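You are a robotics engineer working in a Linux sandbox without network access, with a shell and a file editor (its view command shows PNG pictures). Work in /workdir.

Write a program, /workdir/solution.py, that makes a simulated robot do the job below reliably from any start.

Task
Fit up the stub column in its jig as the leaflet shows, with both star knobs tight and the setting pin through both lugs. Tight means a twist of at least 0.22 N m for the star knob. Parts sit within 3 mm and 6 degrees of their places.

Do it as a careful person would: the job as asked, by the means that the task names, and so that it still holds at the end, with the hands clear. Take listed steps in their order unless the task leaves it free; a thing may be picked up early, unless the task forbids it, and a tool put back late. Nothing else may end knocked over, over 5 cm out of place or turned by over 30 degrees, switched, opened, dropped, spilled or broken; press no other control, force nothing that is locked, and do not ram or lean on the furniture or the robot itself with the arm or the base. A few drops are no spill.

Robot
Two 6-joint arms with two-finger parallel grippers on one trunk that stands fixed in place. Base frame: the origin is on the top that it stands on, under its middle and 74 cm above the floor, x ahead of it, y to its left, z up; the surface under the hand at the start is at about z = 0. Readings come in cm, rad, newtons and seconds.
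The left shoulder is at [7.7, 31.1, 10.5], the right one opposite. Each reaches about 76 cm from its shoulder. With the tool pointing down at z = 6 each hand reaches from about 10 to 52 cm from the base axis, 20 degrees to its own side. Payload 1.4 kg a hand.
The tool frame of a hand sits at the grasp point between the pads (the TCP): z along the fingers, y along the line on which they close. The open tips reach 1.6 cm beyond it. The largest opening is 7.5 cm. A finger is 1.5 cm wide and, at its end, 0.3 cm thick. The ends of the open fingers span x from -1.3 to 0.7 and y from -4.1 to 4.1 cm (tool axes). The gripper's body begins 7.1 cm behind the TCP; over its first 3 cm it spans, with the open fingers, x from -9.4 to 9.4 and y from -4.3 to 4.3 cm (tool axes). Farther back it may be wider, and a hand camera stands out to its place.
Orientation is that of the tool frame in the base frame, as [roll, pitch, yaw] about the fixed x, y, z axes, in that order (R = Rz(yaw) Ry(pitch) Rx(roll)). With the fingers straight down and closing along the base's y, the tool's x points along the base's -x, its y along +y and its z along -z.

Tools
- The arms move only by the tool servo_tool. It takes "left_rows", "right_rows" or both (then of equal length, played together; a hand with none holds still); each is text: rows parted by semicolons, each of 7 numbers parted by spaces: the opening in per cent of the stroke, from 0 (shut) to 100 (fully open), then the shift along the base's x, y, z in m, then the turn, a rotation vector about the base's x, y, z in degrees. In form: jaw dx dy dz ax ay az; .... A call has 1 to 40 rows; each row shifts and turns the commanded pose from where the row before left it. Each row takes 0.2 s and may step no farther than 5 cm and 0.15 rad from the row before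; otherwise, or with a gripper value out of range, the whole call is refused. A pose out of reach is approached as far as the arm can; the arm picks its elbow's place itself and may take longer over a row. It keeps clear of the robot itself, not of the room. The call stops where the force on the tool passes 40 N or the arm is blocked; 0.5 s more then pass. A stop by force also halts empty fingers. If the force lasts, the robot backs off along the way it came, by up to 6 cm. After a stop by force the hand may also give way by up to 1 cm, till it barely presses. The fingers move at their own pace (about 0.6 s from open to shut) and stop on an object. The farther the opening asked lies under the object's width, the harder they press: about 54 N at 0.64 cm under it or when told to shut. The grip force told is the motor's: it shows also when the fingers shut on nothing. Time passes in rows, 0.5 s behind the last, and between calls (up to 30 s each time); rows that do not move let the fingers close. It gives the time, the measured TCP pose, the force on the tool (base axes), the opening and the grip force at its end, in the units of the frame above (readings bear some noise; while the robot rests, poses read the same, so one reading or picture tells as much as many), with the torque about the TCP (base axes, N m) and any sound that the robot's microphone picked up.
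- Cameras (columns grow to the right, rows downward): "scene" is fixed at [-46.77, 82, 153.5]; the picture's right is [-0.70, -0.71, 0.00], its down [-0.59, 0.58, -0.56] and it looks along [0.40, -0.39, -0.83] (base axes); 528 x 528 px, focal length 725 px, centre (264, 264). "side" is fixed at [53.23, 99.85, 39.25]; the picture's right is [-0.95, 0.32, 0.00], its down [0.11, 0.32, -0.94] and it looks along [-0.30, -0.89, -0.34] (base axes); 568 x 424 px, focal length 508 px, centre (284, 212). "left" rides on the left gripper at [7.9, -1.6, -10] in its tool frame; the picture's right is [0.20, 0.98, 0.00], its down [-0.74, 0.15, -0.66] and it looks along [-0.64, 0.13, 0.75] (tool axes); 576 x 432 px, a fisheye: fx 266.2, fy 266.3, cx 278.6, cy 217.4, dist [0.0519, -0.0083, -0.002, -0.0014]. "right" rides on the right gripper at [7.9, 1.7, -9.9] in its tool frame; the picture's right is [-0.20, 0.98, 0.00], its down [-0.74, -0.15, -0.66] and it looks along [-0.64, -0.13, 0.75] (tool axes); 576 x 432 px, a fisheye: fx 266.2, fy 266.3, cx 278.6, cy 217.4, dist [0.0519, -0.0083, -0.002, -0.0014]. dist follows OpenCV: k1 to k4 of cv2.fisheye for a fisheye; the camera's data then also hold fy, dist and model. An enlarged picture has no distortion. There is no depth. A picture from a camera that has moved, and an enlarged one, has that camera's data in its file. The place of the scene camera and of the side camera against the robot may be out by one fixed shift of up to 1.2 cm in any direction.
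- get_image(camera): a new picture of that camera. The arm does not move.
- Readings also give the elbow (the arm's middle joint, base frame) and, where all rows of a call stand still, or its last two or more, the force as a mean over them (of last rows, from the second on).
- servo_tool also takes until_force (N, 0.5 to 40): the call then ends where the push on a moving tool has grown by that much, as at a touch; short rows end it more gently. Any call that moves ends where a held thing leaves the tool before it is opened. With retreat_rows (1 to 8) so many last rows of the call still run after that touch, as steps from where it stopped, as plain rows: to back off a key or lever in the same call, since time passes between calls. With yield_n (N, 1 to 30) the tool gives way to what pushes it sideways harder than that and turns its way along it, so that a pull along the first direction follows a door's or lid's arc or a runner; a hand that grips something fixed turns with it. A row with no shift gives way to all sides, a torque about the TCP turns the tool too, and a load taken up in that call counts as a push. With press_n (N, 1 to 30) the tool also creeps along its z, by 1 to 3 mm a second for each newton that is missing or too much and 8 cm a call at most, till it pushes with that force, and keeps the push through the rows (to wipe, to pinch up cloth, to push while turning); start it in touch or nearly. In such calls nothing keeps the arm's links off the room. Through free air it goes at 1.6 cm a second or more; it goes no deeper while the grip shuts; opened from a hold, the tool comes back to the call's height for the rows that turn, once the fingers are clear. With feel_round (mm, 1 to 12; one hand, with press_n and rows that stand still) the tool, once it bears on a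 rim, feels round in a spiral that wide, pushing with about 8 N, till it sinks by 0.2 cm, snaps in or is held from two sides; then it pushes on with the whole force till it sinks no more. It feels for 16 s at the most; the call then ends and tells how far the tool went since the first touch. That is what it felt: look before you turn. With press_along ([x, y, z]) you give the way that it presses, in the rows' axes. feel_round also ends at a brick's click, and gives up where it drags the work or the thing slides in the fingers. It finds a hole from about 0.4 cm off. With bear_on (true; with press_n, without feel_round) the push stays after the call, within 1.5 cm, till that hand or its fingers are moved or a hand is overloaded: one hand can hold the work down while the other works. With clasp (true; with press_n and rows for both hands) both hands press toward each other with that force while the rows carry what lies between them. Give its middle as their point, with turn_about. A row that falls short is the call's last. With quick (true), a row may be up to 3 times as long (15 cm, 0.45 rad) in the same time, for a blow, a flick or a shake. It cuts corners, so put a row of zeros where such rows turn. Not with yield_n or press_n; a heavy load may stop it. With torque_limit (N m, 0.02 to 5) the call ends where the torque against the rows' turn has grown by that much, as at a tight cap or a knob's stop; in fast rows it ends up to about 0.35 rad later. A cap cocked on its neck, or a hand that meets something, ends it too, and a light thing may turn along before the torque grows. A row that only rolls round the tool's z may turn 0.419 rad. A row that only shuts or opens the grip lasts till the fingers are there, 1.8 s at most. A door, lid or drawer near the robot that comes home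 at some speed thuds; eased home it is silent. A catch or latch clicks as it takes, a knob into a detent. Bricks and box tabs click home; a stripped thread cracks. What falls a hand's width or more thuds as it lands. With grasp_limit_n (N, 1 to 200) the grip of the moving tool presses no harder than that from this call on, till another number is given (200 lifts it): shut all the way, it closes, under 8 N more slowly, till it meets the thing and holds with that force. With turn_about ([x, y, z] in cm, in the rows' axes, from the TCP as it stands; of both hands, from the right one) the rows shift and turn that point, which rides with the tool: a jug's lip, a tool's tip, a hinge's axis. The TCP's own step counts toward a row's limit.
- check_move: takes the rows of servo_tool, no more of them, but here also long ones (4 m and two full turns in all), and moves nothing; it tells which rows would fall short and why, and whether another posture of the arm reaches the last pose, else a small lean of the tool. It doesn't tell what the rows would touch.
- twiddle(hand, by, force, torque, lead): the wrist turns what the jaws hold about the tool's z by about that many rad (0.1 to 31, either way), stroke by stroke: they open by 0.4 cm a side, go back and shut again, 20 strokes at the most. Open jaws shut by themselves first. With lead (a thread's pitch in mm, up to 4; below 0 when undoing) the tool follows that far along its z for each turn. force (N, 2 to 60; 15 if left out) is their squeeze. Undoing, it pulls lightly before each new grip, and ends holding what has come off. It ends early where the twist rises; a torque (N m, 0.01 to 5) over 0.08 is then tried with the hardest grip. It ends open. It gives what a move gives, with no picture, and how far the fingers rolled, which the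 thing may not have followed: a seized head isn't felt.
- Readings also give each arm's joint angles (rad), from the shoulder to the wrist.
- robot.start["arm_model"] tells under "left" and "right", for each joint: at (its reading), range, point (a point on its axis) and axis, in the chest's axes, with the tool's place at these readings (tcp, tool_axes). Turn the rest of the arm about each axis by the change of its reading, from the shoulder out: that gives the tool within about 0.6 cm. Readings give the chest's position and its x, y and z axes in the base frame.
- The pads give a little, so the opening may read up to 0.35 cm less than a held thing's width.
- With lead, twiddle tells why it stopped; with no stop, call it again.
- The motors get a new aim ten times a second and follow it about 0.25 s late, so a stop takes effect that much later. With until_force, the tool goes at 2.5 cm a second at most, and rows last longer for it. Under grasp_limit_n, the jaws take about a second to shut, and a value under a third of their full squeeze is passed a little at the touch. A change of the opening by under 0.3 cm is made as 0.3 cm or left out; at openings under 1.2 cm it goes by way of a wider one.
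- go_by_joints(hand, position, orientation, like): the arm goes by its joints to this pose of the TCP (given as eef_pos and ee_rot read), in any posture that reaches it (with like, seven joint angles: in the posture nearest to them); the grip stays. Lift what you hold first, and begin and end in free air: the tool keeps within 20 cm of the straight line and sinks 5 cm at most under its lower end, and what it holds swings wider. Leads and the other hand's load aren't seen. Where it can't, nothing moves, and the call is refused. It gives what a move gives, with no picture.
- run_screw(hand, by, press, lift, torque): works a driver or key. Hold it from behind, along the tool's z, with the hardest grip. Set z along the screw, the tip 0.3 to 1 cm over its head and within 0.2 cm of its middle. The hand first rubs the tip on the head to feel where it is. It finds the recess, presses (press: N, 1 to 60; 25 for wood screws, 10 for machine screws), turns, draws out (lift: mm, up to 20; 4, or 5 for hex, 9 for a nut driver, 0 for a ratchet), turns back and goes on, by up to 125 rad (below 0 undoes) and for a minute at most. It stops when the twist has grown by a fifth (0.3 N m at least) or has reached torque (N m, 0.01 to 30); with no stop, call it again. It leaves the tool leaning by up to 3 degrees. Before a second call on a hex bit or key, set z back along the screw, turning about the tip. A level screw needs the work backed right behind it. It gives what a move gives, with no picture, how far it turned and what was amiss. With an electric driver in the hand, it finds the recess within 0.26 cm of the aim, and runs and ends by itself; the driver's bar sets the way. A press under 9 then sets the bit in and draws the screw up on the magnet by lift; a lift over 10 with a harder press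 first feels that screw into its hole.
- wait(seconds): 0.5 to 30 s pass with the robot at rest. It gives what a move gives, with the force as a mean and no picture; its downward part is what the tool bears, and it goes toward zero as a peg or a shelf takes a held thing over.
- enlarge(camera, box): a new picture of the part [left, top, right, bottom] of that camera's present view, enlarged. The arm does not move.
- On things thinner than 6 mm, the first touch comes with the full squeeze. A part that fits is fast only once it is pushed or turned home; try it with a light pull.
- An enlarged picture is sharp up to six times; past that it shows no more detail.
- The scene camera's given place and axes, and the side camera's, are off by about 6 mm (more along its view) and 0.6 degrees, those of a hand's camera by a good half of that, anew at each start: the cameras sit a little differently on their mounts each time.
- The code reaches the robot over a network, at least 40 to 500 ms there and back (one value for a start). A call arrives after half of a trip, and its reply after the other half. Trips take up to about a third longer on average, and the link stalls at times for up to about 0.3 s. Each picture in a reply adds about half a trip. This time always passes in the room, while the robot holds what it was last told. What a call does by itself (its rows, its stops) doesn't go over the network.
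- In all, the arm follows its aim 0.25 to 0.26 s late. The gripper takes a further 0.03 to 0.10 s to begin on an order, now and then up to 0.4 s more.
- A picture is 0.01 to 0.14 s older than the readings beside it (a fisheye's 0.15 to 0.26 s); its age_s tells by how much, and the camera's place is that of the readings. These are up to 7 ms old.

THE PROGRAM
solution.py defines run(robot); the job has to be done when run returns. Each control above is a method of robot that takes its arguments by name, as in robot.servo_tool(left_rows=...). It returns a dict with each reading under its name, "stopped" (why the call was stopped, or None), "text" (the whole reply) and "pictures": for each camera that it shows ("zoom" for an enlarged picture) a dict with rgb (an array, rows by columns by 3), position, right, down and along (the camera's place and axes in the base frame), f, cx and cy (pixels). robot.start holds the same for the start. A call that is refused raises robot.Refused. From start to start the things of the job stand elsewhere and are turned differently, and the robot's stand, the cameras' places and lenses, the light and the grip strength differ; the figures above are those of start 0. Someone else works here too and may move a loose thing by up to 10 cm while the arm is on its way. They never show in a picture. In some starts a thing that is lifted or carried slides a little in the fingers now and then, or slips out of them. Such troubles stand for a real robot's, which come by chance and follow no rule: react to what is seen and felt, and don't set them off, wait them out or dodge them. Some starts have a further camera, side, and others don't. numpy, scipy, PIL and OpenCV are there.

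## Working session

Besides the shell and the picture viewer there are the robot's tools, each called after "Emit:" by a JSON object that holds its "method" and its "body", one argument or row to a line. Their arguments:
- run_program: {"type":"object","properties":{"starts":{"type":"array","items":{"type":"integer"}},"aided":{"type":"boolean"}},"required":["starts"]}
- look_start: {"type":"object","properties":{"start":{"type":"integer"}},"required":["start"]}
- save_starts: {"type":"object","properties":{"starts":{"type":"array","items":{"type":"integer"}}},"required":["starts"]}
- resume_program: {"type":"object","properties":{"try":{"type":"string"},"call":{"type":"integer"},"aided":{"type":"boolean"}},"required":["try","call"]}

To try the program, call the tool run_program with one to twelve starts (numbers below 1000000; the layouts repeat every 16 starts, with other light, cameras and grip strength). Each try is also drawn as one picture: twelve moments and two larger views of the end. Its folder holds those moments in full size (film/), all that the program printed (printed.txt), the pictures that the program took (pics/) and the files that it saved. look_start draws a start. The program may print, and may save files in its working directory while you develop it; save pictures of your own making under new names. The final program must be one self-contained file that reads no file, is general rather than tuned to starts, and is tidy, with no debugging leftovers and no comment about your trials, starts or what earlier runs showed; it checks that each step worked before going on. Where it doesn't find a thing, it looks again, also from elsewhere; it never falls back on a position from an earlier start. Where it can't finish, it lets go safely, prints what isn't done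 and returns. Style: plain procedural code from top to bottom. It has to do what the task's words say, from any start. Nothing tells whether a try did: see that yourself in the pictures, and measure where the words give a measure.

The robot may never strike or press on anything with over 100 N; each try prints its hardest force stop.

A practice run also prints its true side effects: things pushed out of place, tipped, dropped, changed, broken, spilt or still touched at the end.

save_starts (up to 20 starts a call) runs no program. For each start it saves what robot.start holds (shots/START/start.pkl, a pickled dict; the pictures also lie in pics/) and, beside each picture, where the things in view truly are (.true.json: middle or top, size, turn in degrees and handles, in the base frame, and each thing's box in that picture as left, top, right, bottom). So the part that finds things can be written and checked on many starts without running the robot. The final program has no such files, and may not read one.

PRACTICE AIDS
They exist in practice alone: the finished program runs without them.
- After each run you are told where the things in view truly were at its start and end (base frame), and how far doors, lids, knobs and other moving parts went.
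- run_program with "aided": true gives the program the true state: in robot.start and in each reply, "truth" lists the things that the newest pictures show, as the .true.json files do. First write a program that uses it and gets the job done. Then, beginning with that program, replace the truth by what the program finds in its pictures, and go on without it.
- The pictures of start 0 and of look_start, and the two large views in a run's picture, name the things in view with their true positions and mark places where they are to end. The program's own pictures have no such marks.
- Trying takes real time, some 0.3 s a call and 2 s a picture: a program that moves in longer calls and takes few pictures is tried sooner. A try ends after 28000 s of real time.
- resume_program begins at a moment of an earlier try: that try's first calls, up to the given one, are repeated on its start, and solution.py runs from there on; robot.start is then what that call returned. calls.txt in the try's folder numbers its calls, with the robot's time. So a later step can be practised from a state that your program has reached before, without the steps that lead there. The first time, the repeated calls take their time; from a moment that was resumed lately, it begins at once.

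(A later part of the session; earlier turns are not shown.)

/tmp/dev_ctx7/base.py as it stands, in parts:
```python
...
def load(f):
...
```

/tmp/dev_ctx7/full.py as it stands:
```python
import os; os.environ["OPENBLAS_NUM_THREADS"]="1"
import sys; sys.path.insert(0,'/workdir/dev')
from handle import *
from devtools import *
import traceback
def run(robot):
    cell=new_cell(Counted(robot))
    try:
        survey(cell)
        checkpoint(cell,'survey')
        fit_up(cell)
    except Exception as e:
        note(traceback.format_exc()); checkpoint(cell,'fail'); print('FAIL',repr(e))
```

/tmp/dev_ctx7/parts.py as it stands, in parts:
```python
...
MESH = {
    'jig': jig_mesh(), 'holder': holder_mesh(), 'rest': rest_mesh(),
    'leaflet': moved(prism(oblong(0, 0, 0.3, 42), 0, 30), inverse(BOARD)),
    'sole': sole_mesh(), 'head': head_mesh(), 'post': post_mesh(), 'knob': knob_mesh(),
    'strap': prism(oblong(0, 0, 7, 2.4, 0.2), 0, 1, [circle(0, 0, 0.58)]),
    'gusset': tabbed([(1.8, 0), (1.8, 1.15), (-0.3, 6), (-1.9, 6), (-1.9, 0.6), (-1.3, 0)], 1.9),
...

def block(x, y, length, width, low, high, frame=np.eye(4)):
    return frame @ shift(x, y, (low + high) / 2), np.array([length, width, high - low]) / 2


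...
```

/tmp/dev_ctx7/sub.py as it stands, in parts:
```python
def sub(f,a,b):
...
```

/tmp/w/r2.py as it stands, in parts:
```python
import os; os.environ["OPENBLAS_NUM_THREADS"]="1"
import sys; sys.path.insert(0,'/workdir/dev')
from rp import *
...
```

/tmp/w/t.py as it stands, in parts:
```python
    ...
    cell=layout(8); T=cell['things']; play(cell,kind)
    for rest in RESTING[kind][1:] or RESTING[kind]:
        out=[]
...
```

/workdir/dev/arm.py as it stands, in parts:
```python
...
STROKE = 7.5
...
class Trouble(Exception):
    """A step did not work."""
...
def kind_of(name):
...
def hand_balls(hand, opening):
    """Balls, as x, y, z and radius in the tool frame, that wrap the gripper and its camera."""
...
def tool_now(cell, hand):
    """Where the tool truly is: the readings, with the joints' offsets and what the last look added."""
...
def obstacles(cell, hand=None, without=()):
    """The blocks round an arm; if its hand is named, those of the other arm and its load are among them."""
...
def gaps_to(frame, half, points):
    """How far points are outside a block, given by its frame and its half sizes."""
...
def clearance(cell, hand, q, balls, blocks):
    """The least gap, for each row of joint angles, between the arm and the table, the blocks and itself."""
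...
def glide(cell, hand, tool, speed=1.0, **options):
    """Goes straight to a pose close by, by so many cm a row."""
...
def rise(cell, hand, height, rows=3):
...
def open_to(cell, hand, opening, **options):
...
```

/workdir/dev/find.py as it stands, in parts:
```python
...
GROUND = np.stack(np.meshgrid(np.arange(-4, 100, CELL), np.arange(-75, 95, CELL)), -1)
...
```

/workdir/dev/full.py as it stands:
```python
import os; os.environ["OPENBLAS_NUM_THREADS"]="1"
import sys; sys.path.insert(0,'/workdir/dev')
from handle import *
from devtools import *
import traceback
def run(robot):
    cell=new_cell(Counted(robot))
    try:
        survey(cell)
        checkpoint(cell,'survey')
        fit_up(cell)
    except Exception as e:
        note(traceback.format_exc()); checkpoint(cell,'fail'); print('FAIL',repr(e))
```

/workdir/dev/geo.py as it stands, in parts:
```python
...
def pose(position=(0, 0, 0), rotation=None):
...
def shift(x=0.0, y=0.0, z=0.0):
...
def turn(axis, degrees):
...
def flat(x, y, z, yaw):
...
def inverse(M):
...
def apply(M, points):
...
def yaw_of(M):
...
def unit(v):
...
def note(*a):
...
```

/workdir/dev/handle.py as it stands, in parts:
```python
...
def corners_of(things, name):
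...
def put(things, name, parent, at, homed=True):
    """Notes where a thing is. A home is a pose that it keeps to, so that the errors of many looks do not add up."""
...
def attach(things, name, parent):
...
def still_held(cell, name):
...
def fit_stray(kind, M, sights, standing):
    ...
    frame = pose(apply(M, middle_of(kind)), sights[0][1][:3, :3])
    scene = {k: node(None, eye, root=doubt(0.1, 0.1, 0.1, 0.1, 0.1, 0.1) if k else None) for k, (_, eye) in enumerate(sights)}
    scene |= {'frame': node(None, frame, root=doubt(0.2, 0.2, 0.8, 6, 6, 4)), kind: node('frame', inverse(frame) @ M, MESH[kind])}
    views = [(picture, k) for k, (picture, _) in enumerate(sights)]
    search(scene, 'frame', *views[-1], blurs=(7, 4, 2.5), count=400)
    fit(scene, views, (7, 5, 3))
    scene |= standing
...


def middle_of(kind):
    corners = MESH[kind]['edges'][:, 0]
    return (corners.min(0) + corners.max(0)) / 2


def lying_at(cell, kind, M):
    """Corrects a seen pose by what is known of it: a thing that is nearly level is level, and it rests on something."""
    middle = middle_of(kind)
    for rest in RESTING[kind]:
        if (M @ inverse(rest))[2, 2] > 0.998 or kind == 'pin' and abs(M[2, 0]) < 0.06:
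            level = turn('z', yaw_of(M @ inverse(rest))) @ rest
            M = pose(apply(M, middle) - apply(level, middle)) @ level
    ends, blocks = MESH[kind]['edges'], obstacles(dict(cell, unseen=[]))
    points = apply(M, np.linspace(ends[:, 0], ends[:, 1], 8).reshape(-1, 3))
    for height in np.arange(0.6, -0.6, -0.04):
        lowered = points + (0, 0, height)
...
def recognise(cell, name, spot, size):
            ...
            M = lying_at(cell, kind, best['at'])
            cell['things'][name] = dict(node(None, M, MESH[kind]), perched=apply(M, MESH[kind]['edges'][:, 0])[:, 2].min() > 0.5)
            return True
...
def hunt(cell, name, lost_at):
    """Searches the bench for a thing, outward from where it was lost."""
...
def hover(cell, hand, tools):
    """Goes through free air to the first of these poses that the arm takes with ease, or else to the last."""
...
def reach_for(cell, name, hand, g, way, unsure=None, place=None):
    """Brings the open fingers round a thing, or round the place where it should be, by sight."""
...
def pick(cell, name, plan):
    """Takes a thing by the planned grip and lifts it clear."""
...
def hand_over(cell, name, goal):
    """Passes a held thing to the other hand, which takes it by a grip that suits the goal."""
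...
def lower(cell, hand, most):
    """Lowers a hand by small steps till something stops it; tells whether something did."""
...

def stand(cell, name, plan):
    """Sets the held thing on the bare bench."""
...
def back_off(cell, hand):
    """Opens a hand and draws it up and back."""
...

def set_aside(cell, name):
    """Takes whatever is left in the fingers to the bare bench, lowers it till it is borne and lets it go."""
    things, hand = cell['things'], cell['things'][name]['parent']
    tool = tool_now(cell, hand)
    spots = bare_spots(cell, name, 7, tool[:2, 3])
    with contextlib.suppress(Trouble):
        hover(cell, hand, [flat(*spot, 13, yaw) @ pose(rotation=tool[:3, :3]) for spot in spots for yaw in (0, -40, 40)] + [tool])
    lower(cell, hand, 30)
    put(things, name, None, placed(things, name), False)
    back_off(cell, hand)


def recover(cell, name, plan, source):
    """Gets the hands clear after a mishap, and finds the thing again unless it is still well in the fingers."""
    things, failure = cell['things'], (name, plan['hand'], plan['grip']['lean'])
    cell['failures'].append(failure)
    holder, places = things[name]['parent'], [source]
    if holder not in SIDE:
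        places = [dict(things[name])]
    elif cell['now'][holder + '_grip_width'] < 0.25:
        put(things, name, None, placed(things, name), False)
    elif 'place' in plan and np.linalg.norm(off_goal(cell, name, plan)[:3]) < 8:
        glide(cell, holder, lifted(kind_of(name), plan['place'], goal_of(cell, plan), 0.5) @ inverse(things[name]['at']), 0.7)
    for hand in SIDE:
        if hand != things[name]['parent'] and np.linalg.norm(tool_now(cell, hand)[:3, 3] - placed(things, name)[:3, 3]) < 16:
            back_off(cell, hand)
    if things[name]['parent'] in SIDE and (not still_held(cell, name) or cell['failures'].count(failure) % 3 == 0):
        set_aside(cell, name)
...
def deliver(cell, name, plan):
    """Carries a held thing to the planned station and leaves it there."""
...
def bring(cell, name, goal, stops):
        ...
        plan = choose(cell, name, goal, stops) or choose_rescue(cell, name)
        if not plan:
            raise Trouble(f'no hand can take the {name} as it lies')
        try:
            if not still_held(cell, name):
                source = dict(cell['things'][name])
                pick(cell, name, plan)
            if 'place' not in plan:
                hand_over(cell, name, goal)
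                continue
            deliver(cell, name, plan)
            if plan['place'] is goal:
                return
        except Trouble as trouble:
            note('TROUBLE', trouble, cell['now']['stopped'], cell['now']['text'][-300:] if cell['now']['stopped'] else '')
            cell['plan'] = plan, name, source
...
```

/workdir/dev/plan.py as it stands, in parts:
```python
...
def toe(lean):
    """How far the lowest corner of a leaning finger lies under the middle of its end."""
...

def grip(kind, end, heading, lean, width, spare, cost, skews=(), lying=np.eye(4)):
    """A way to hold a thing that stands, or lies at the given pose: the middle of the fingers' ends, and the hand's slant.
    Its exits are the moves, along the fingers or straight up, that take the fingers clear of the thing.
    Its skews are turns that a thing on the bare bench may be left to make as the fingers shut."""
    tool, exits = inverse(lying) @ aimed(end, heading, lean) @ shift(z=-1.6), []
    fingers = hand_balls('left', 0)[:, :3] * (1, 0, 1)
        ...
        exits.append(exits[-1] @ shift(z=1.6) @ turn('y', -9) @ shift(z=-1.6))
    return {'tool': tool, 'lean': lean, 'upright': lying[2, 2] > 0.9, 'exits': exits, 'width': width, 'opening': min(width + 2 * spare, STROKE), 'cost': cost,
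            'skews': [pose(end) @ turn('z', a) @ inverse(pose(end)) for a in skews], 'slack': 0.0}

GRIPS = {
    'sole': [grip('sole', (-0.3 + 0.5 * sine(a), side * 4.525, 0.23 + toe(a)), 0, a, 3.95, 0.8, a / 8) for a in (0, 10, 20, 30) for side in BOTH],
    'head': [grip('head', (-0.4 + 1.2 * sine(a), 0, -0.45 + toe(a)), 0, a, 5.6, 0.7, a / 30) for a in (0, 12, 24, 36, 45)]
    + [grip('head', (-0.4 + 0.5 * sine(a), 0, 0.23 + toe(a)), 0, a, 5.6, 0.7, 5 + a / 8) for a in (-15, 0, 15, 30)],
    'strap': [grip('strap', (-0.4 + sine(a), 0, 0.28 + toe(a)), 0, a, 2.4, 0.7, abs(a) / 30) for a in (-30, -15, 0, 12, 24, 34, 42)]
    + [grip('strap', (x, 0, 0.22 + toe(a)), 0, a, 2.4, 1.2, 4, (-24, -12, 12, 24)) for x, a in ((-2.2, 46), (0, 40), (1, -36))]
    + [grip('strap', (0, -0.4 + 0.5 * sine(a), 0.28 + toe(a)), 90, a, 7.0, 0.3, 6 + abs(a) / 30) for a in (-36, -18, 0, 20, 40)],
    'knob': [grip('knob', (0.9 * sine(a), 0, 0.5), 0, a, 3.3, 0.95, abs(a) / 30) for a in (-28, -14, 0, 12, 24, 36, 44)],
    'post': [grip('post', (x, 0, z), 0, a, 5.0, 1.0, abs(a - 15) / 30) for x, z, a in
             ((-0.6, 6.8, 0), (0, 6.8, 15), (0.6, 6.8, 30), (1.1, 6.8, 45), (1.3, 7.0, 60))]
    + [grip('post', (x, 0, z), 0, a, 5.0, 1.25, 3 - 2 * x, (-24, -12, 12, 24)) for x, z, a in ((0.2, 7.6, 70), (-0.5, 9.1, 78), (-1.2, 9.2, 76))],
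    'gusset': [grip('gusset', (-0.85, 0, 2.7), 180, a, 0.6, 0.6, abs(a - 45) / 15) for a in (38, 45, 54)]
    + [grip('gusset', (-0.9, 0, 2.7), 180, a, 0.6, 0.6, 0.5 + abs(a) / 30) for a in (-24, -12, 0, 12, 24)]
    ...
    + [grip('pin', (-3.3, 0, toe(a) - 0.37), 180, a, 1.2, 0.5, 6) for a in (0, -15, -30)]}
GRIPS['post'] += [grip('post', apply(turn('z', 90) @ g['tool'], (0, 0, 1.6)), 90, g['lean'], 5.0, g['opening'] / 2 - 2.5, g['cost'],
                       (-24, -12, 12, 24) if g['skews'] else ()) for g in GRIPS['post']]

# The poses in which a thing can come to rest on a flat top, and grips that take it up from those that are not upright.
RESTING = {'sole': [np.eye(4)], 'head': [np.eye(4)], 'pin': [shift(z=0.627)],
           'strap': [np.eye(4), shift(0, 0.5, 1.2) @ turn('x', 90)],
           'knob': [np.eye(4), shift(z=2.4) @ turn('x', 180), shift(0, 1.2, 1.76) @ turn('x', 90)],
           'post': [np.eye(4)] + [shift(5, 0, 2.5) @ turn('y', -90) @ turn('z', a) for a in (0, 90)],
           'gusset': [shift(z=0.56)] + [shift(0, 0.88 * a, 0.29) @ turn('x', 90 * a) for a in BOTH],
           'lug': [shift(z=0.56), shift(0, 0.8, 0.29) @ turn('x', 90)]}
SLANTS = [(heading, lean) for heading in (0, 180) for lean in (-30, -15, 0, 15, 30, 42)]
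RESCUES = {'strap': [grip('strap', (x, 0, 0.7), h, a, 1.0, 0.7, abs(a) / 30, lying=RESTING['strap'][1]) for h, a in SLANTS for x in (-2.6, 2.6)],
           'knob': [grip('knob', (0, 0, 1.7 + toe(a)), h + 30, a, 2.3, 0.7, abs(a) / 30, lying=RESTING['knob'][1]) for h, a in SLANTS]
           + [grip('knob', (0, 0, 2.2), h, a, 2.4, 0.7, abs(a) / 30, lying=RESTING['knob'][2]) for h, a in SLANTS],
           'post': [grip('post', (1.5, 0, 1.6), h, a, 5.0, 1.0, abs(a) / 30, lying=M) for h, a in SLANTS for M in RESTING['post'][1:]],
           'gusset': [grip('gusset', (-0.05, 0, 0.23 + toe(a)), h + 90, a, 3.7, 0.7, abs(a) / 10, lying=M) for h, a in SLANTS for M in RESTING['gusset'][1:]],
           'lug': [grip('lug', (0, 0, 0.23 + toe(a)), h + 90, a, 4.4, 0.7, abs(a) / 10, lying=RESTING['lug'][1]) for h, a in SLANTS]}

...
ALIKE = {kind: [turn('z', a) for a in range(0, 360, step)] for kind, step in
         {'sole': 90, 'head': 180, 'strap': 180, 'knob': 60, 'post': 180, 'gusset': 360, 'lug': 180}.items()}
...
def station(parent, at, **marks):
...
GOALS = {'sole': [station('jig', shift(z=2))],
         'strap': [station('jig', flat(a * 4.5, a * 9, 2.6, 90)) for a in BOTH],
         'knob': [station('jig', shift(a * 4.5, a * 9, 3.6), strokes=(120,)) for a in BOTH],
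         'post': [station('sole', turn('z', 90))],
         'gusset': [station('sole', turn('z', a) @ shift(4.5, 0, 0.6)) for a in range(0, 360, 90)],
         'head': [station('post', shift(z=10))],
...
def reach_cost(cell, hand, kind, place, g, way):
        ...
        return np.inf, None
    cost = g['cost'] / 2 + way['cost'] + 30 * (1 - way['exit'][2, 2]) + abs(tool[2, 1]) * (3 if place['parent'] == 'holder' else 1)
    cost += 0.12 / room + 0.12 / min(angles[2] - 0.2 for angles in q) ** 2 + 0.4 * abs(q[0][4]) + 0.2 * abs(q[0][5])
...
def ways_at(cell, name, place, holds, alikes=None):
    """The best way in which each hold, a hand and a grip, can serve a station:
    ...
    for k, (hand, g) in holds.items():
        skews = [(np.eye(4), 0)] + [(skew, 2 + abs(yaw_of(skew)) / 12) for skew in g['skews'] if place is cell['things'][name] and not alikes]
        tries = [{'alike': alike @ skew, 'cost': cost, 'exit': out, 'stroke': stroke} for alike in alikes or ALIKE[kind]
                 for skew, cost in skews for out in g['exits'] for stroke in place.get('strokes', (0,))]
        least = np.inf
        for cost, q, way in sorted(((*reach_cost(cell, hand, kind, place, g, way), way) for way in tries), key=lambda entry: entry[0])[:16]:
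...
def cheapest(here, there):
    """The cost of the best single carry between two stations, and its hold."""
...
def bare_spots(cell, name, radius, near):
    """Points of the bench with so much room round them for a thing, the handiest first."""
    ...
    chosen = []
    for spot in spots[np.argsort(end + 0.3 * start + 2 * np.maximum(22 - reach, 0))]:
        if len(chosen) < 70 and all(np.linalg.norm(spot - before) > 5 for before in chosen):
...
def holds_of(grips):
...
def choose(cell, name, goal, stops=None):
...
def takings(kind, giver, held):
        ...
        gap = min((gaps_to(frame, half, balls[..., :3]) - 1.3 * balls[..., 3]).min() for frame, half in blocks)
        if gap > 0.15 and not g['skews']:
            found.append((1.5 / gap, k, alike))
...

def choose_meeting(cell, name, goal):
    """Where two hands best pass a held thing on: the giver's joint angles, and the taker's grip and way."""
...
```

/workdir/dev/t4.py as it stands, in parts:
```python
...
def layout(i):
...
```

```bash
cd /workdir/dev; cat > /tmp/e.py <<'EOF'
import sys,re; sys.path.insert(0,'/workdir/dev')
from sub import sub
sub('handle.py',"""    scene = {k: node(None, eye, root=doubt(0.1, 0.1, 0.1, 0.1, 0.1, 0.1) if k else None) for k, (_, eye) in enumerate(sights)}
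    scene |= {'frame': node(None, frame, root=doubt(0.2, 0.2, 0.8, 6, 6, 4)), kind: node('frame', inverse(frame) @ M, MESH[kind])}
    views = [(picture, k) for k, (picture, _) in enumerate(sights)]
    search(scene, 'frame', *views[-1], blurs=(7, 4, 2.5), count=400)
""","""    scene = {k: node(None, eye, root=doubt(0.12, 0.12) if len(sights) > 1 else None) for k, (_, eye) in enumerate(sights)}
    scene |= {'frame': node(None, frame, root=doubt(0.2, 0.2, 0.8, 6, 6, 2.5)), kind: node('frame', inverse(frame) @ M, MESH[kind])}
    views = [(picture, k) for k, (picture, _) in enumerate(sights)]
    search(scene, 'frame', *views[-1], blurs=(7, 4, 2.5), count=400)
    if len(sights) > 1:
        search(scene, 0, *views[0], blurs=(7, 4), count=100)
""")
sub('plan.py',"""           'gusset': [shift(z=0.56)] + [shift(0, 0.88 * a, 0.29) @ turn('x', 90 * a) for a in BOTH],
           'lug': [shift(z=0.56), shift(0, 0.8, 0.29) @ turn('x', 90)]}""",
"""           'gusset': [shift(0, 0.88 * a, 0.29) @ turn('x', 90 * a) for a in BOTH]
           + [shift(z=1.9) @ turn('y', -90), shift(z=2.11) @ turn('y', 113.4), shift(z=0.56)],
           'lug': [shift(0, 0.8, 0.29) @ turn('x', 90), shift(z=2.2) @ turn('y', 90), shift(z=4.4) @ turn('y', 180), shift(z=0.56)]}""")
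sub('plan.py',"""for h, a in SLANTS for M in RESTING['gusset'][1:]],
           'lug': [grip('lug', (0, 0, 0.23 + toe(a)), h + 90, a, 4.4, 0.7, abs(a) / 10, lying=RESTING['lug'][1]) for h, a in SLANTS]}""",
"""for h, a in SLANTS for M in RESTING['gusset'][:2]]
           + [grip('gusset', end, h, a, 0.6, 0.6, abs(a) / 30, lying=M) for h, a in SLANTS
              for end, M in zip([(-0.4, 0, 1.8), (0.4, 0, 1.6)], RESTING['gusset'][2:])],
           'lug': [grip('lug', (0, 0, 0.23 + toe(a)), h + 90, a, 4.4, 0.7, abs(a) / 10, lying=RESTING['lug'][0]) for h, a in SLANTS]
           + [grip('lug', end, h, a, 0.6, 0.6, abs(a) / 30, lying=M) for h, a in SLANTS
              for end, M in zip([(0.3, 0, 2.4), (0, 0, 3.5)], RESTING['lug'][1:])]}""")
EOF
python /tmp/e.py; sed -i "s/(('gusset','gusset 1'),.*):/(('gusset','gusset 1'),('lug','lug 1')):/; s/RESTING\[kind\]\[1:\] or RESTING\[kind\]/RESTING[kind][:-1]/" /tmp/w/t.py; time python /tmp/w/t.py; time python /tmp/w/r2.py; tail -12 log.txt | cut -c1-150; cat t4.py why.py
```

```text
gusset z0:l0(3)>45 z0:r15(3)>0 z0:r0(3)>0 z0:l0(2)>0 z0:r0(2)>0 z2.6:NONE[33. 24.] z0:l0(2)>0 z0:r0(4)>0 1.6s
gusset z2.6:NONE[28. 23.] z0:r0(6)>0 z2:r0(2)>0 z0:l0(2)>45 z0:NONE[39. -6.] z0:l0(3)>0 z0:r0(2)>0 z0:l0(4)>0 1.6s
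gusset z0:r0(2)>0 z2:d11 z2:l30(3)>0 z2.6:r-30(6)>0 z2.6:r-30(4)>0 z2.6:l15(3)>-24 z0:r0(2)>0 z0:d10 0.3s
gusset z0:r15(2)>0 z0:l30(3)>45 z0:r0(3)>0 z0:r30(2)>-10 z0:r15(2)>0 z0:l0(2)>0 z0:l0(2)>0 z0:NONE[41. 31.] 0.3s
lug z0:l0(3)>58 z0:l15(3)>58 z0:l0(2)>58 z0:l15(4)>52 z0:l0(3)>58 z0:l0(4)>52 z0:l30(11)>58 z2.6:NONE[25. 18.] 0.6s
lug z2:r0(2)>30 z0:r0(2)>30 z2:d5 z2.6:NONE[35. 12.] z2:r0(1)>30 z2:d5 z0:d5 z2:r30(2)>30 2.1s
lug z0:r15(2)>52 z2:r0(2)>52 z0:r0(2)>52 z2:l0(2)>52 z0:l0(2)>52 z0:r15(2)>52 z2:l0(3)>52 z2:l0(2)>58 2.0s
left ['left', 'right', 'jig', 'rest', 'head', 'holder', 'gusset 1', 'gusset 2', 'gusset 3', 'gusset 4', 'lug 1', 'lug 2', 'pin', 'leaflet', 'strap 1', 'strap 2', 'knob 1', 'knob 2', 'post']
the sole was not found
90.32930707931519 None
  spot [34.  14.6  1.2] 0.49
  spot [37.2 25.4  1.2] 0.14
  spot [27.6  5.4  1.2] 0.13
  spot [35.6 18.6  1.2] 0.68
  spot [29.2  9.4  1.2] 0.2
  spot [38.8 29.4  1.2] 0.17
  spot [35.2 15.   1.2] 0.59
  spot [35.6 26.2  1.2] 0.16
  spot [26.   8.6  1.2] 0.15
  spot [34.  16.2  1.2] 1.99
  spot [37.2 27.   1.2] 0.44
  spot [27.6  7.   1.2] 0.41
from plan import *
import json,glob,sys
JP={0:(32,15),1:(32,-1),2:(32,24),3:(32,25),4:(27,5),5:(32,15),6:(30.4,4.5),7:(31.4,5),8:(32,15),9:(32,15),10:(32,5),11:(33,25),12:(31,-5.5),13:(39.8,15.6),14:(32,15),15:(32,15)}
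def layout(i):
    class R: start=pickle.load(open(f'/workdir/shots/{i}/start.pkl','rb'))
    cell=new_cell(R); cell['unseen']=[]; cell['bench']=((GROUND[...,0]>0)&(GROUND[...,0]<70)&(abs(GROUND[...,1])<55)).astype(np.uint8)
    th={}
    for f in glob.glob(f'/workdir/shots/{i}/pics/*.true.json'):
        for t in json.load(open(f))['things']: th[(t['name'],tuple(t['centre']))]=t
    L=lambda n:[flat(*t['centre'][:2],0,t['yaw']) for t in th.values() if t['name']==n]
    T=cell['things']; J=flat(*JP[i],0,-45 if i==13 else 0); T.update(group(cell,'jig',J))
    T.update(group(cell,'rest',L('plate rest')[0]))
    T.update(group(cell,'holder',L('setting pin')[0]@turn('z',90)@shift(-4.25,5.5)))
    T.update(group(cell,'leaflet',flat(43,-13,0,-6) if i==12 else J@shift(22,0)))
    T.update(group(cell,'post',L('square post')[0]))
    for k in(0,1): T.update(group(cell,f'strap {k+1}',L('clamp strap')[k])); T.update(group(cell,f'knob {k+1}',L('star knob')[k]))
    for h in SIDE: cell[h]['offsets']=np.array([0,0,0,float(os.environ.get('J4',0)),0,float(os.environ.get('J6',0))])
    return cell
def play(cell,upto=None):
    T=cell['things']; out=[]
    for kind,goals in GOALS.items():
        if kind==upto: break
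        names=[n for n in T if kind_of(n)==kind]; goals=list(goals)
        while goals:
            k=int(np.argmax([min(choose(cell,n,g).get('cost',np.inf) for n in names) for g in goals])); goal=goals.pop(k)
            stops=goals if kind=='gusset' else []
            p,n=min(((choose(cell,n,goal),n) for n in names),key=lambda e:e[0].get('cost',np.inf))
            if p.get('cost',np.inf)>9: p,n=min(((choose(cell,n,goal,stops),n) for n in names),key=lambda e:e[0].get('cost',np.inf))
            names.remove(n); s=''
            for leg in range(3):
                if not p: s+='FAIL'; break
                s+=f"{p['hand'][0]}{p['grip']['lean']}{'/%d'%p['to']['stroke'] if p['to']['stroke'] else ''}({p['cost']:.0f})"
                if p['place'] is goal: break
                T[n].update(p['place']); s+='>' if p['place']['parent'] else '_'; p=choose(cell,n,goal,stops)
            T[n].update(parent=goal['parent'],at=goal['at']); out.append(kind[:2]+':'+s)
    return out
if __name__=='__main__':
  for i in (map(int,sys.argv[1:]) if sys.argv[1:] else range(16)):
    t0=time.time(); print(i,' '.join(play(layout(i))),f'{time.time()-t0:.0f}s',flush=True)
from t4 import *
import arm
def why(cell,name,place,hands=SIDE):
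    kind=kind_of(name); blocks=obstacles(cell,without=[name])
    for hand in hands:
        for g in GRIPS[kind]:
            rows=[]
            for alike,out in itertools.product([a@k for a in ALIKE[kind] for k in [np.eye(4)]+g['skews']],g['exits']):
                M=where(cell,place)@alike; tools=[M@g['tool'],lifted(kind,place,M)@g['tool'],M@g['tool']@out]
                q=[joints_for(cell[hand],t) for t in tools]
                if any(a is None for a in q): rows.append((-9,'far')); continue
                q=np.array(q); qq=np.vstack([q,q-cell[hand]['offsets']]); r=np.minimum(qq-LOWEST,HIGHEST-qq).min(0)
                b=hand_balls(hand,g['opening'])
                if r.min()<0.03: rows.append((r.min()-1,f'J{r.argmin()+1} {r.min():.2f}')); continue
                gap,berth=(clearance(cell,hand,q,b[m],blocks).min() for m in (b[:,3]==0,b[:,3]>0))
                rows.append((min(gap,berth-.45,r.min()*5),f'J{r.argmin()+1} {r.min():.2f} gap {gap:.2f} berth {berth:.2f} yaw {yaw_of(alike):.0f}'))
            best=max(rows)
            if best[0]>-1.5: print('  ',hand,g['lean'],round(yaw_of(g['tool']@DOWN)),best[1])
if __name__=='__main__':
    for arg in sys.argv[1:]:
        i,kind=arg.split(':'); cell=layout(int(i)); play(cell,kind); name=[n for n in cell['things'] if kind_of(n)==kind]
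        
        for n in name:
            if min([w['cost'] for w in ways_at(cell,n,cell['things'][n],dict(enumerate(itertools.product(SIDE,GRIPS[kind])))).values()]+[99])>5: print(arg,'start',n); why(cell,n,cell['things'][n])
        for k,goal in enumerate(GOALS[kind]):
            if min(choose(cell,n,goal).get('cost',np.inf) for n in name)>9: print(arg,' goal',k); why(cell,name[0],goal)
real	1m56.726s
user	1m56.067s
sys	0m0.101s

real	1m31.210s
user	1m30.805s
sys	0m0.332s
```

```bash
cd /workdir/dev; grep -A0 RECOG log.txt | tail -6 | cut -c1-170; rm -rf log.txt; ls snaps | tail -2; python why.py 13:post 13:strap | head -50; python - <<'EOF'
import json,glob
th={}
for f in glob.glob('/workdir/shots/13/pics/*.true.json'):
    for t in json.load(open(f))['things']: th[(t['name'],tuple(t['centre']))]=t['yaw']
print({k:v for k,v in th.items() if 'gusset' not in k[0] and 'lug' not in k[0]})
EOF
ls /workdir/shots/13/pics
```

```text
--
RECOGNISE 16 sole 0 [26.8 10.2  1.2] [0.15, 0.15, 0.15, 0.15] 0.15 646.0 [[ 0.01 -0.16  0.99]
--
RECOGNISE 17 sole 0 [36.4 27.8  1.2] [0.0, 0.0, 0.01, 0.08] 0.0 21.0 [[ 0.    0.    1.  ]
--
RECOGNISE 18 sole 0 [38.8  8.6  1.2] [0.03, 0.05, 0.14, 0.14] 0.03 26.0 [[ 0.07  0.03  1.  ]
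rec017.pkl
rec018.pkl
13:post start post
   left 78 90 J3 0.29 gap 7.23 berth -0.53 yaw -156
   left 76 90 J3 0.33 gap 7.94 berth 0.04 yaw -156
13:post  goal 0
   left 0 0 J4 0.08 gap 5.98 berth 9.58 yaw 0
   left 15 0 J4 0.12 gap 6.07 berth 10.16 yaw 0
   left 30 0 J4 0.22 gap 5.95 berth 6.67 yaw 0
   left 45 0 J4 0.30 gap 5.85 berth 3.53 yaw 0
   left 60 0 J4 0.35 gap 5.81 berth 2.31 yaw 0
   left 70 0 J4 0.23 gap 5.39 berth 1.63 yaw 0
   left 78 0 J5 0.20 gap 6.07 berth 0.86 yaw -12
   left 76 0 J5 0.37 gap 6.52 berth 1.04 yaw -24
   left 0 90 J4 0.07 gap 4.59 berth 9.58 yaw 180
   left 15 90 J4 0.31 gap 4.75 berth 9.66 yaw 180
   left 30 90 J4 0.64 gap 4.77 berth 9.15 yaw 180
   left 45 90 J3 0.90 gap 4.52 berth 7.84 yaw 180
   left 60 90 J3 0.63 gap 4.47 berth 4.90 yaw 180
   left 70 90 J3 0.55 gap 4.74 berth 3.84 yaw 168
   left 78 90 J3 0.44 gap 5.72 berth 3.40 yaw 168
   left 76 90 J3 0.46 gap 5.70 berth 3.97 yaw 168
   right 45 0 J4 0.94 gap 5.85 berth 3.87 yaw 0
   right 60 0 J5 1.37 gap 5.81 berth 1.10 yaw 0
   right 70 0 J4 1.19 gap 4.79 berth 1.80 yaw 24
   right 78 0 J4 0.94 gap 5.45 berth 1.40 yaw 24
   right 76 0 J4 0.98 gap 4.54 berth 1.14 yaw 0
   right 70 90 J5 0.43 gap 4.67 berth 2.62 yaw -24
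   right 78 90 J5 0.31 gap 5.77 berth 2.33 yaw -24
   right 76 90 J5 0.32 gap 5.85 berth 3.33 yaw -24
13:strap start strap 1
   left 46 0 J3 0.72 gap 0.22 berth 0.11 yaw -24
   left -36 0 J6 -0.37
{('sole plate', (51.1, 45.4, 2.3)): -129.0, ('slotted head plate', (61.2, 37.2, 2.3)): -129.0, ('square post', (82.3, 39.7, 5.3)): 68.0, ('setting pin', (25.8, -12.6, 3.4)): -126.0, ('clamp strap', (68.8, 52.5, 0.5)): 57.0, ('clamp strap', (46.6, 58.2, 0.5)): 51.0, ('star knob', (34.0, -25.9, 1.2)): 91.0, ('star knob', (50.1, 1.4, 1.2)): 117.0, ('plate rest', (55.2, 42.1, 1.0)): -129.0}
000_left.json
000_left.png
000_left.true.json
000_right.json
000_right.png
000_right.true.json
000_scene.json
000_scene.png
000_scene.true.json
000_side.json
000_side.png
000_side.true.json
```

View /workdir/shots/13/pics/000_scene.png

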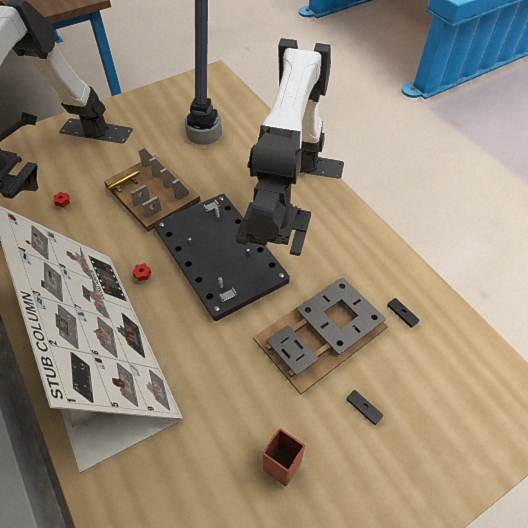

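```bash
cd /workdir/dev; rm -rf snaps; cat > /tmp/e.py <<'EOF'
import sys,re; sys.path.insert(0,'/workdir/dev')
from sub import sub
sub('plan.py',"skews=(), lying=np.eye(4)):","skews=(), lying=np.eye(4), roll=0):")
sub('plan.py',"aimed(end, heading, lean) @ shift(z=-1.6), []","aimed(end, heading, lean) @ flat(0, 0, -1.6, roll), []")
sub('handle.py','''def middle_of(kind):
    corners = MESH[kind]['edges'][:, 0]
    return (corners.min(0) + corners.max(0)) / 2


''','')
sub('parts.py','''def block(''','''def middle_of(kind):
    corners = MESH[kind]['edges'][:, 0]
    return (corners.min(0) + corners.max(0)) / 2


def skin(kind, M):
    """Points all along the edges of a thing at a pose."""
    return apply(M, np.linspace(*MESH[kind]['edges'].transpose(1, 0, 2), 8).reshape(-1, 3))


def block(''')
sub('handle.py',"""    ends, blocks = MESH[kind]['edges'], obstacles(dict(cell, unseen=[]))
    points = apply(M, np.linspace(ends[:, 0], ends[:, 1], 8).reshape(-1, 3))
""","""    points, blocks = skin(kind, M), obstacles(dict(cell, unseen=[]))
""")
sub('handle.py',"perched=apply(M, MESH[kind]['edges'][:, 0])[:, 2].min() > 0.5","perched=skin(kind, M)[:, 2].min() > 0.5")
sub('plan.py','''def choose_meeting(''','''def choose_drag(cell, name):
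    """How the shut fingertips best press on a low thing and draw it to where it is easily taken."""
    kind, thing = kind_of(name), cell['things'][name]
    points, blocks = skin(kind, thing['at']), obstacles(cell, without=[name])
    if thing['parent'] or kind == 'sole' or np.ptp(points[:, 2]) > 7:
        return {}
    top = np.r_[apply(thing['at'], middle_of(kind))[:2], points[:, 2].max() + 0.8]
    presses = holds_of([grip(kind, top, heading, lean, 0, 0, lean / 20, lying=thing['at'], roll=roll)
                        for heading in range(0, 360, 30) for lean in (0, 15, 30, 42) for roll in (0, -80, 80)])
    here, plans = ways_at(cell, name, thing, presses, [np.eye(4)]), []
    presses = {k: presses[k] for k in sorted(here, key=lambda k: here[k]['cost'])[:12]}
    inland = GROUND[cv2.erode(cell['bench'], np.ones((30, 30))) > 0]
    for far, angle in itertools.product((3, 6, 10, 14), range(0, 360, 30)):
        step = apply(turn('z', angle), (far, 0, 0))
        path = points[::3] + np.linspace((0, 0, 0.15), step + (0, 0, 0.15), 2 * far)[:, None]
        if np.abs(inland - (top + step)[:2]).max(1).min() < 1 and all(gaps_to(frame, half, path).min() > 0 for frame, half in blocks):
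            halfway, end = (station(None, pose(part * step) @ thing['at']) for part in (0.5, 1))
            takes = sorted(way['cost'] for way in ways_at(cell, name, end, holds_of(GRIPS[kind] + RESCUES.get(kind, []))).values())
            on_the_way = ways_at(cell, name, halfway, presses, [np.eye(4)])
            cost, k = cheapest(here, ways_at(cell, name, end, {k: presses[k] for k in on_the_way}, [np.eye(4)]))
            if k is not None:
                cost += far / 4 + np.minimum(takes + [40] * 3, 40)[:3].mean()
                plans.append({'cost': cost, 'hand': presses[k][0], 'grip': presses[k][1], 'from': here[k], 'drag': step})
    return min(plans, key=lambda plan: plan['cost'], default={})


def choose_meeting(''')
sub('handle.py','''def stand(cell''','''def drag(cell, name, plan):
    """Presses the shut fingertips on a thing, draws it along and finds it again."""
    hand = plan['hand']
    note('DRAG', name, hand, plan['grip']['lean'], plan['drag'], plan['cost'])
    reach_for(cell, name, hand, plan['grip'], plan['from'])
    lower(cell, hand, 2)
    rise(cell, hand, -0.7)
    glide(cell, hand, pose(plan['drag']) @ tool_now(cell, hand), 0.5)
    note('  dragged', tool_now(cell, hand)[:3, 3], cell['now'][hand + '_wrist_force'])
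    rise(cell, hand, 4.5, 6)
    hunt(cell, name, corners_of(cell['things'], name).mean(0) + plan['drag'])


def stand(cell''')
sub('handle.py',"""        if not plan:
            raise Trouble(f'no hand can take the {name} as it lies')
        try:
            if not still_held(cell, name):
                source = dict(cell['things'][name])
                pick(cell, name, plan)
            if 'place' not in plan:
                hand_over(cell, name, goal)
                continue
            deliver(cell, name, plan)
            if plan['place'] is goal:
                return
        except Trouble as trouble:
""","""        if cell['things'][name]['parent'] not in SIDE:
            source = dict(cell['things'][name])
            plan = plan if plan.get('cost', np.inf) < 25 else choose_drag(cell, name) or plan
        if not plan:
            raise Trouble(f'no hand can take the {name} as it lies')
        try:
            if 'drag' in plan:
                drag(cell, name, plan)
                continue
            if cell['things'][name]['parent'] not in SIDE:
                pick(cell, name, plan)
            if 'place' not in plan:
                hand_over(cell, name, goal)
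                continue
            deliver(cell, name, plan)
            if plan['place'] is goal:
                return
        except Trouble as trouble:
            if name not in cell['things']:
                raise
""")
sub('plan.py',"((0.2, 7.6, 70), (-0.5, 9.1, 78), (-1.2, 9.2, 76))","((0.2, 7.6, 70), (-0.5, 9.1, 78), (-0.9, 9.3, 75), (-1.3, 9.3, 73))")
EOF
python /tmp/e.py; cat > /tmp/w/d.py <<'EOF'
import os; os.environ["OPENBLAS_NUM_THREADS"]="1"
import sys; sys.path.insert(0,'/workdir/dev')
from t4 import *
cell=layout(13); T=cell['things']; play(cell,'strap'); cell['bench'][:]=1
t0=time.time(); p=choose_drag(cell,'strap 1'); print(time.time()-t0,p['cost'],p['hand'],p['grip']['lean'],p['drag'],(T['strap 1']['at']@p['grip']['tool'])[:3,:3])
T['strap 1']['at']=pose(p['drag'])@T['strap 1']['at']; print([choose(cell,'strap 1',g,[]).get('cost') for g in GOALS['strap']])
EOF
python /tmp/w/d.py; for j in -0.06 0 0.06; do J4=$j python why.py 13:post | sed -n '2,5p' | grep gap | head -3; done; grep "^==\|offsets" ../runs/034_start13/log.txt | cut -c1-220
```

```text
5.362029552459717 12.955838423526428 left 42 [-12.12   7.     0.  ] [[ 0.38 -0.72  0.58]
 [-0.92 -0.22  0.33]
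 [-0.12 -0.66 -0.74]]
[np.float64(6.086111079047568), np.float64(4.5240108297430535)]
   left 78 90 J3 0.29 gap 7.23 berth -0.53 yaw -156
   left 15 0 J4 0.06 gap 6.07 berth 10.16 yaw 0
   left 78 90 J3 0.29 gap 7.23 berth -0.53 yaw -156
   left 0 0 J4 0.08 gap 5.98 berth 9.58 yaw 0
   left 15 0 J4 0.12 gap 6.07 berth 10.16 yaw 0
   left 78 90 J3 0.29 gap 7.23 berth -0.53 yaw -156
   left 0 0 J4 0.08 gap 5.98 berth 9.58 yaw 0
   left 15 0 J4 0.12 gap 6.07 berth 10.16 yaw 0grep: ../runs/034_start13/log.txt: No such file or directory
```

```bash
cd /workdir/dev; cat > /tmp/w/d.py <<'EOF'
import os; os.environ["OPENBLAS_NUM_THREADS"]="1"
import sys; sys.path.insert(0,'/workdir/dev')
from t4 import *
cell=layout(13); T=cell['things']; play(cell,'post'); P=T['post']['at']; B=obstacles(cell,without=['post']); b=hand_balls('left',7.5); b=b[b[:,3]>0]
for head in (-10,0,7,14,20):
  for z in (9.3,9.7):
    row=''
    for lean in (74,77,80,83,86):
        for x in np.arange(2,-4,-.1):
            t=aimed((*(P[:2,3]+x*np.array([np.cos(np.radians(head)),sine(head)])),z),head,lean)@shift(z=-1.6)
            q=joints_for(cell['left'],t)
            if q is not None: break
        row+=f' | {lean}: x{x:+.1f} b{clearance(cell,"left",q,b,B)[0]:+.1f}' if q is not None else ' | -'
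    print(head,z,row)
EOF
python /tmp/w/d.py; ls ../runs/034_start13 ../runs/034_start13/pics | head -20; cat ../runs/034_start13/printed.txt | head
```

```text
-10 9.3  | 74: x-2.4 b+0.2 | 77: x-1.5 b+0.1 | 80: x-0.8 b+0.2 | 83: x-0.1 b-0.4 | 86: x+0.4 b-0.7
-10 9.7  | 74: x-2.4 b+0.6 | 77: x-1.6 b+0.3 | 80: x-0.8 b+0.3 | 83: x-0.2 b+0.0 | 86: x+0.4 b-0.3
0 9.3  | 74: x-1.4 b+0.3 | 77: x-0.6 b+0.3 | 80: x+0.1 b+0.8 | 83: x+0.7 b+0.4 | 86: x+1.3 b-0.2
0 9.7  | 74: x-1.5 b+0.6 | 77: x-0.7 b+0.5 | 80: x+0.1 b+1.0 | 83: x+0.7 b+0.8 | 86: x+1.2 b+0.2
7 9.3  | 74: x-1.2 b+1.2 | 77: x-0.4 b+1.3 | 80: x+0.3 b+1.1 | 83: x+0.9 b+0.4 | 86: x+1.4 b-0.2
7 9.7  | 74: x-1.3 b+1.5 | 77: x-0.5 b+1.5 | 80: x+0.2 b+1.5 | 83: x+0.9 b+0.8 | 86: x+1.4 b+0.2
14 9.3  | 74: x-1.4 b+2.3 | 77: x-0.6 b+1.8 | 80: x+0.1 b+1.1 | 83: x+0.8 b+0.4 | 86: x+1.3 b-0.2
14 9.7  | 74: x-1.5 b+2.5 | 77: x-0.6 b+2.2 | 80: x+0.1 b+1.5 | 83: x+0.7 b+0.8 | 86: x+1.2 b+0.2
20 9.3  | 74: x-1.8 b+2.6 | 77: x-1.0 b+1.8 | 80: x-0.3 b+1.1 | 83: x+0.4 b+0.4 | 86: x+0.9 b-0.2
20 9.7  | 74: x-1.9 b+3.0 | 77: x-1.1 b+2.2 | 80: x-0.3 b+1.5 | 83: x+0.3 b+0.8 | 86: x+0.9 b+0.2
../runs/034_start13:
pics

../runs/034_start13/pics:
000_left.json
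000_left.png
000_right.json
000_right.png
000_scene.json
000_scene.png
000_side.json
000_side.pngcat: ../runs/034_start13/printed.txt: No such file or directory
```

```bash
cd /workdir/dev; cat > /tmp/e.py <<'EOF'
import sys,re; sys.path.insert(0,'/workdir/dev')
from sub import sub
sub('plan.py',"cost, skews=(), lying","cost, lying")
sub('plan.py','''that take the fingers clear of the thing.
    Its skews are turns that a thing on the bare bench may be left to make as the fingers shut."""''','''that take the fingers clear of the thing."""''')
sub('plan.py',"""'exits': exits, 'width': width, 'opening': min(width + 2 * spare, STROKE), 'cost': cost,
            'skews': [pose(end) @ turn('z', a) @ inverse(pose(end)) for a in skews], 'slack': 0.0}""","""'exits': exits,
            'width': width, 'opening': min(width + 2 * spare, STROKE), 'cost': cost, 'slack': 0.0}""")
sub('plan.py',"0, a, 2.4, 1.2, 4, (-24, -12, 12, 24)) for x, a in ((-2.2, 46), (0, 40), (1, -36))]","0, a, 2.4, 0.7, 4) for x, a in ((-2.2, 46), (1, -36))]")
sub('plan.py',"""    'post': [grip('post', (x, 0, z), 0, a, 5.0, 1.0, abs(a - 15) / 30) for x, z, a in
             ((-0.6, 6.8, 0), (0, 6.8, 15), (0.6, 6.8, 30), (1.1, 6.8, 45), (1.3, 7.0, 60))]
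    + [grip('post', (x, 0, z), 0, a, 5.0, 1.25, 3 - 2 * x, (-24, -12, 12, 24)) for x, z, a in ((0.2, 7.6, 70), (-0.5, 9.1, 78), (-0.9, 9.3, 75), (-1.3, 9.3, 73))],
""","""    'post': [grip('post', apply(turn('z', h), (x, 0, z)), h, a, 5.0, 1.0, abs(a - 15) / 30 + (a > 60)) for h in (0, 90) for x, z, a in
             ((-0.6, 6.8, 0), (0, 6.8, 15), (0.6, 6.8, 30), (1.1, 6.8, 45), (1.3, 7.0, 60), (0.6, 7.8, 70))],
""")
sub('plan.py',"""GRIPS['post'] += [grip('post', apply(turn('z', 90) @ g['tool'], (0, 0, 1.6)), 90, g['lean'], 5.0, g['opening'] / 2 - 2.5, g['cost'],
                       (-24, -12, 12, 24) if g['skews'] else ()) for g in GRIPS['post']]
""","""
# Grips on the post's top from any side, good only to fetch it from afar.
FETCHES = [grip('post', apply(turn('z', h), (x, 0, z)), h, a, 6.0, 0.75, 3 - 3 * x) for h in range(0, 360, 6)
           for x, z, a in ((0.8, 8.4, 68), (0.6, 9.3, 78), (0, 9.5, 80), (-0.4, 9.5, 80), (-1, 9.5, 77))]
""")
sub('plan.py',"""        skews = [(np.eye(4), 0)] + [(skew, 2 + abs(yaw_of(skew)) / 12) for skew in g['skews'] if place is cell['things'][name] and not alikes]
        tries = [{'alike': alike @ skew, 'cost': cost, 'exit': out, 'stroke': stroke} for alike in alikes or ALIKE[kind]
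                 for skew, cost in skews for out in g['exits'] for stroke in place.get('strokes', (0,))]
""","""        tries = [{'alike': alike, 'exit': out, 'stroke': stroke} for alike in alikes or ALIKE[kind]
                 for out in g['exits'] for stroke in place.get('strokes', (0,))]
""")
sub('plan.py',"g['cost'] / 2 + way['cost'] + 30","g['cost'] / 2 + 30")
sub('plan.py',"if gap > 0.15 and not g['skews']:","if gap > 0.15:")
sub('plan.py','''def choose_drag(''','''def choose_fetch(cell, name):
    """How a hand best gets hold of the post where it stands out of good reach."""
    holds = holds_of(FETCHES if name == 'post' else [])
    ways = ways_at(cell, name, cell['things'][name], holds, [np.eye(4)])
    plans = [{'cost': way['cost'], 'hand': holds[k][0], 'grip': holds[k][1], 'from': way, 'fetch': True} for k, way in ways.items()]
    return min(plans, key=lambda plan: plan['cost'], default={})


def choose_drag(''')
sub('handle.py','''def set_aside(cell, name):
    """Takes whatever is left in the fingers to the bare bench, lowers it till it is borne and lets it go."""
    things, hand = cell['things'], cell['things'][name]['parent']
    tool = tool_now(cell, hand)
    spots = bare_spots(cell, name, 7, tool[:2, 3])
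    with contextlib.suppress(Trouble):
        hover(cell, hand, [flat(*spot, 13, yaw) @ pose(rotation=tool[:3, :3]) for spot in spots for yaw in (0, -40, 40)] + [tool])
    lower(cell, hand, 30)
    put(things, name, None, placed(things, name), False)
    back_off(cell, hand)
''','''def set_aside(cell, name):
    """Takes whatever is in the fingers to the bare bench, within good reach, lowers it till it is borne and lets it go."""
    things, hand = cell['things'], cell['things'][name]['parent']
    tool, foot = tool_now(cell, hand), cell[hand]['foot'][:2]
    spots = bare_spots(cell, name, 7, foot + 42 * unit(tool[:2, 3] - foot))
    with contextlib.suppress(Trouble):
        hover(cell, hand, [flat(*spot, 13, yaw) @ pose(rotation=tool[:3, :3]) for spot in spots for yaw in (0, -20, 20, -40, 40)] + [tool])
    lower(cell, hand, 30)
    put(things, name, None, placed(things, name), False)
    back_off(cell, hand)


def fetch(cell, name, plan):
    """Takes a far thing by its top, however it is turned, sets it down nearer and finds it again."""
    things, hand = cell['things'], plan['hand']
    note('FETCH', name, hand, plan['grip']['lean'], plan['cost'], apply(plan['grip']['tool'], (0, 0, 1.6)))
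    reach_for(cell, name, hand, plan['grip'], plan['from'])
    if open_to(cell, hand, 0) < 4.5:
        raise Trouble(f'the {name} was not gripped')
    note('  fetched', cell['now'][hand + '_grip_width'])
    things[name]['grip'] = plan['grip']
    attach(things, name, hand)
    rise(cell, hand, 4, 10)
    note('  fetched', cell['now'][hand + '_grip_width'], tool_now(cell, hand)[:3, 3])
    set_aside(cell, name)
    hunt(cell, name, corners_of(things, name).mean(0))
''')
sub('handle.py',"choose_drag(cell, name) or plan","choose_drag(cell, name) or choose_fetch(cell, name) or plan")
sub('handle.py',"""            if 'drag' in plan:
                drag(cell, name, plan)
                continue
            if cell['things'][name]['parent'] not in SIDE:
                pick(cell, name, plan)
            if 'place' not in plan:
                hand_over(cell, name, goal)
                continue
            deliver(cell, name, plan)
            if plan['place'] is goal:
                return
""","""            if 'drag' in plan:
                drag(cell, name, plan)
            elif 'fetch' in plan:
                fetch(cell, name, plan)
            elif cell['things'][name]['parent'] not in SIDE:
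                pick(cell, name, plan)
            if 'place' in plan:
                deliver(cell, name, plan)
            elif cell['things'][name]['parent'] in SIDE:
                hand_over(cell, name, goal)
            if plan.get('place') is goal:
                return
""")
sub('why.py',"[a@k for a in ALIKE[kind] for k in [np.eye(4)]+g['skews']]","ALIKE[kind]")
sub('plan.py',"2 * np.maximum(22 - reach, 0))]:","2 * np.maximum(22 - reach, 0))]:")
EOF
python /tmp/e.py; cat > /tmp/w/d.py <<'EOF'
import os; os.environ["OPENBLAS_NUM_THREADS"]="1"
import sys,time; sys.path.insert(0,'/workdir/dev'); t0=time.time()
from t4 import *
print('import',time.time()-t0)
cell=layout(13); T=cell['things']; play(cell,'post'); cell['bench'][:]=1
t0=time.time(); p=choose_fetch(cell,'post'); print(time.time()-t0,p['cost'],p['hand'],p['grip']['lean'],apply(T['post']['at']@p['grip']['tool'],(0,0,1.6)),p['from']['exit'][:3,3])
EOF
python /tmp/w/d.py; timeout 550 python t4.py 13 3 11 12 1 2>&1 | cut -c1-260
```

```text
import 1.4323315620422363
0.12175297737121582 5.977302045329729 left 80 [81.9  39.64  9.5 ] [-2.71  0.   -0.48]
13 so:l10(3) st:l24(3) st:FAIL kn:r0(8)_l12/120(5) kn:l24/120(7) po:FAIL gu:l45(11)>l0(8) gu:l45(9)>l0(6) gu:l45(4) gu:l12(8)_l45(3) he:l36(5) lu:r45(4) lu:r45(4) pi:l45(2) 33s
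3 so:l0(2) st:l0(2) st:l12(3) kn:l0/120(3) kn:l12/120(7) po:l45(2) gu:l38(8) gu:l0(4) gu:l0(5) gu:r45(2) he:l12(4) lu:r58(5) lu:r58(5) pi:r32(4) 21s
11 so:l0(2) st:l0(2) st:l0(2) kn:l0/120(3) kn:l24/120(8) po:l45(5) gu:r0(7)_l45(3) gu:l0(4) gu:l0(4) gu:r45(2) he:l0(3) lu:r58(5) lu:l0(10)_r52(6) pi:r32(4) 24s
12 so:l0(2) st:l24(3) st:r24(3) kn:l0/120(3) kn:r0/120(3) po:l30(2) gu:r0(9)_r0(5) gu:r45(6)>l45(3) gu:r38(5) gu:r0(8)_l45(4) he:l24(4) lu:r30(2) lu:r30(3) pi:r45(3) 26s
1 so:l0(2) st:l0(2) st:r0(2) kn:r24/120(8) kn:r0/120(3) po:l45(3) gu:r0(12)_r7(8) gu:r45(5)>l45(3) gu:r38(5) gu:r0(7)_r45(3) he:l24(4) lu:r30(2) lu:r30(2) pi:r45(3) 27s
```

```bash
cd /workdir
cp dev/full.py solution.py
```

```text
(no output)
```

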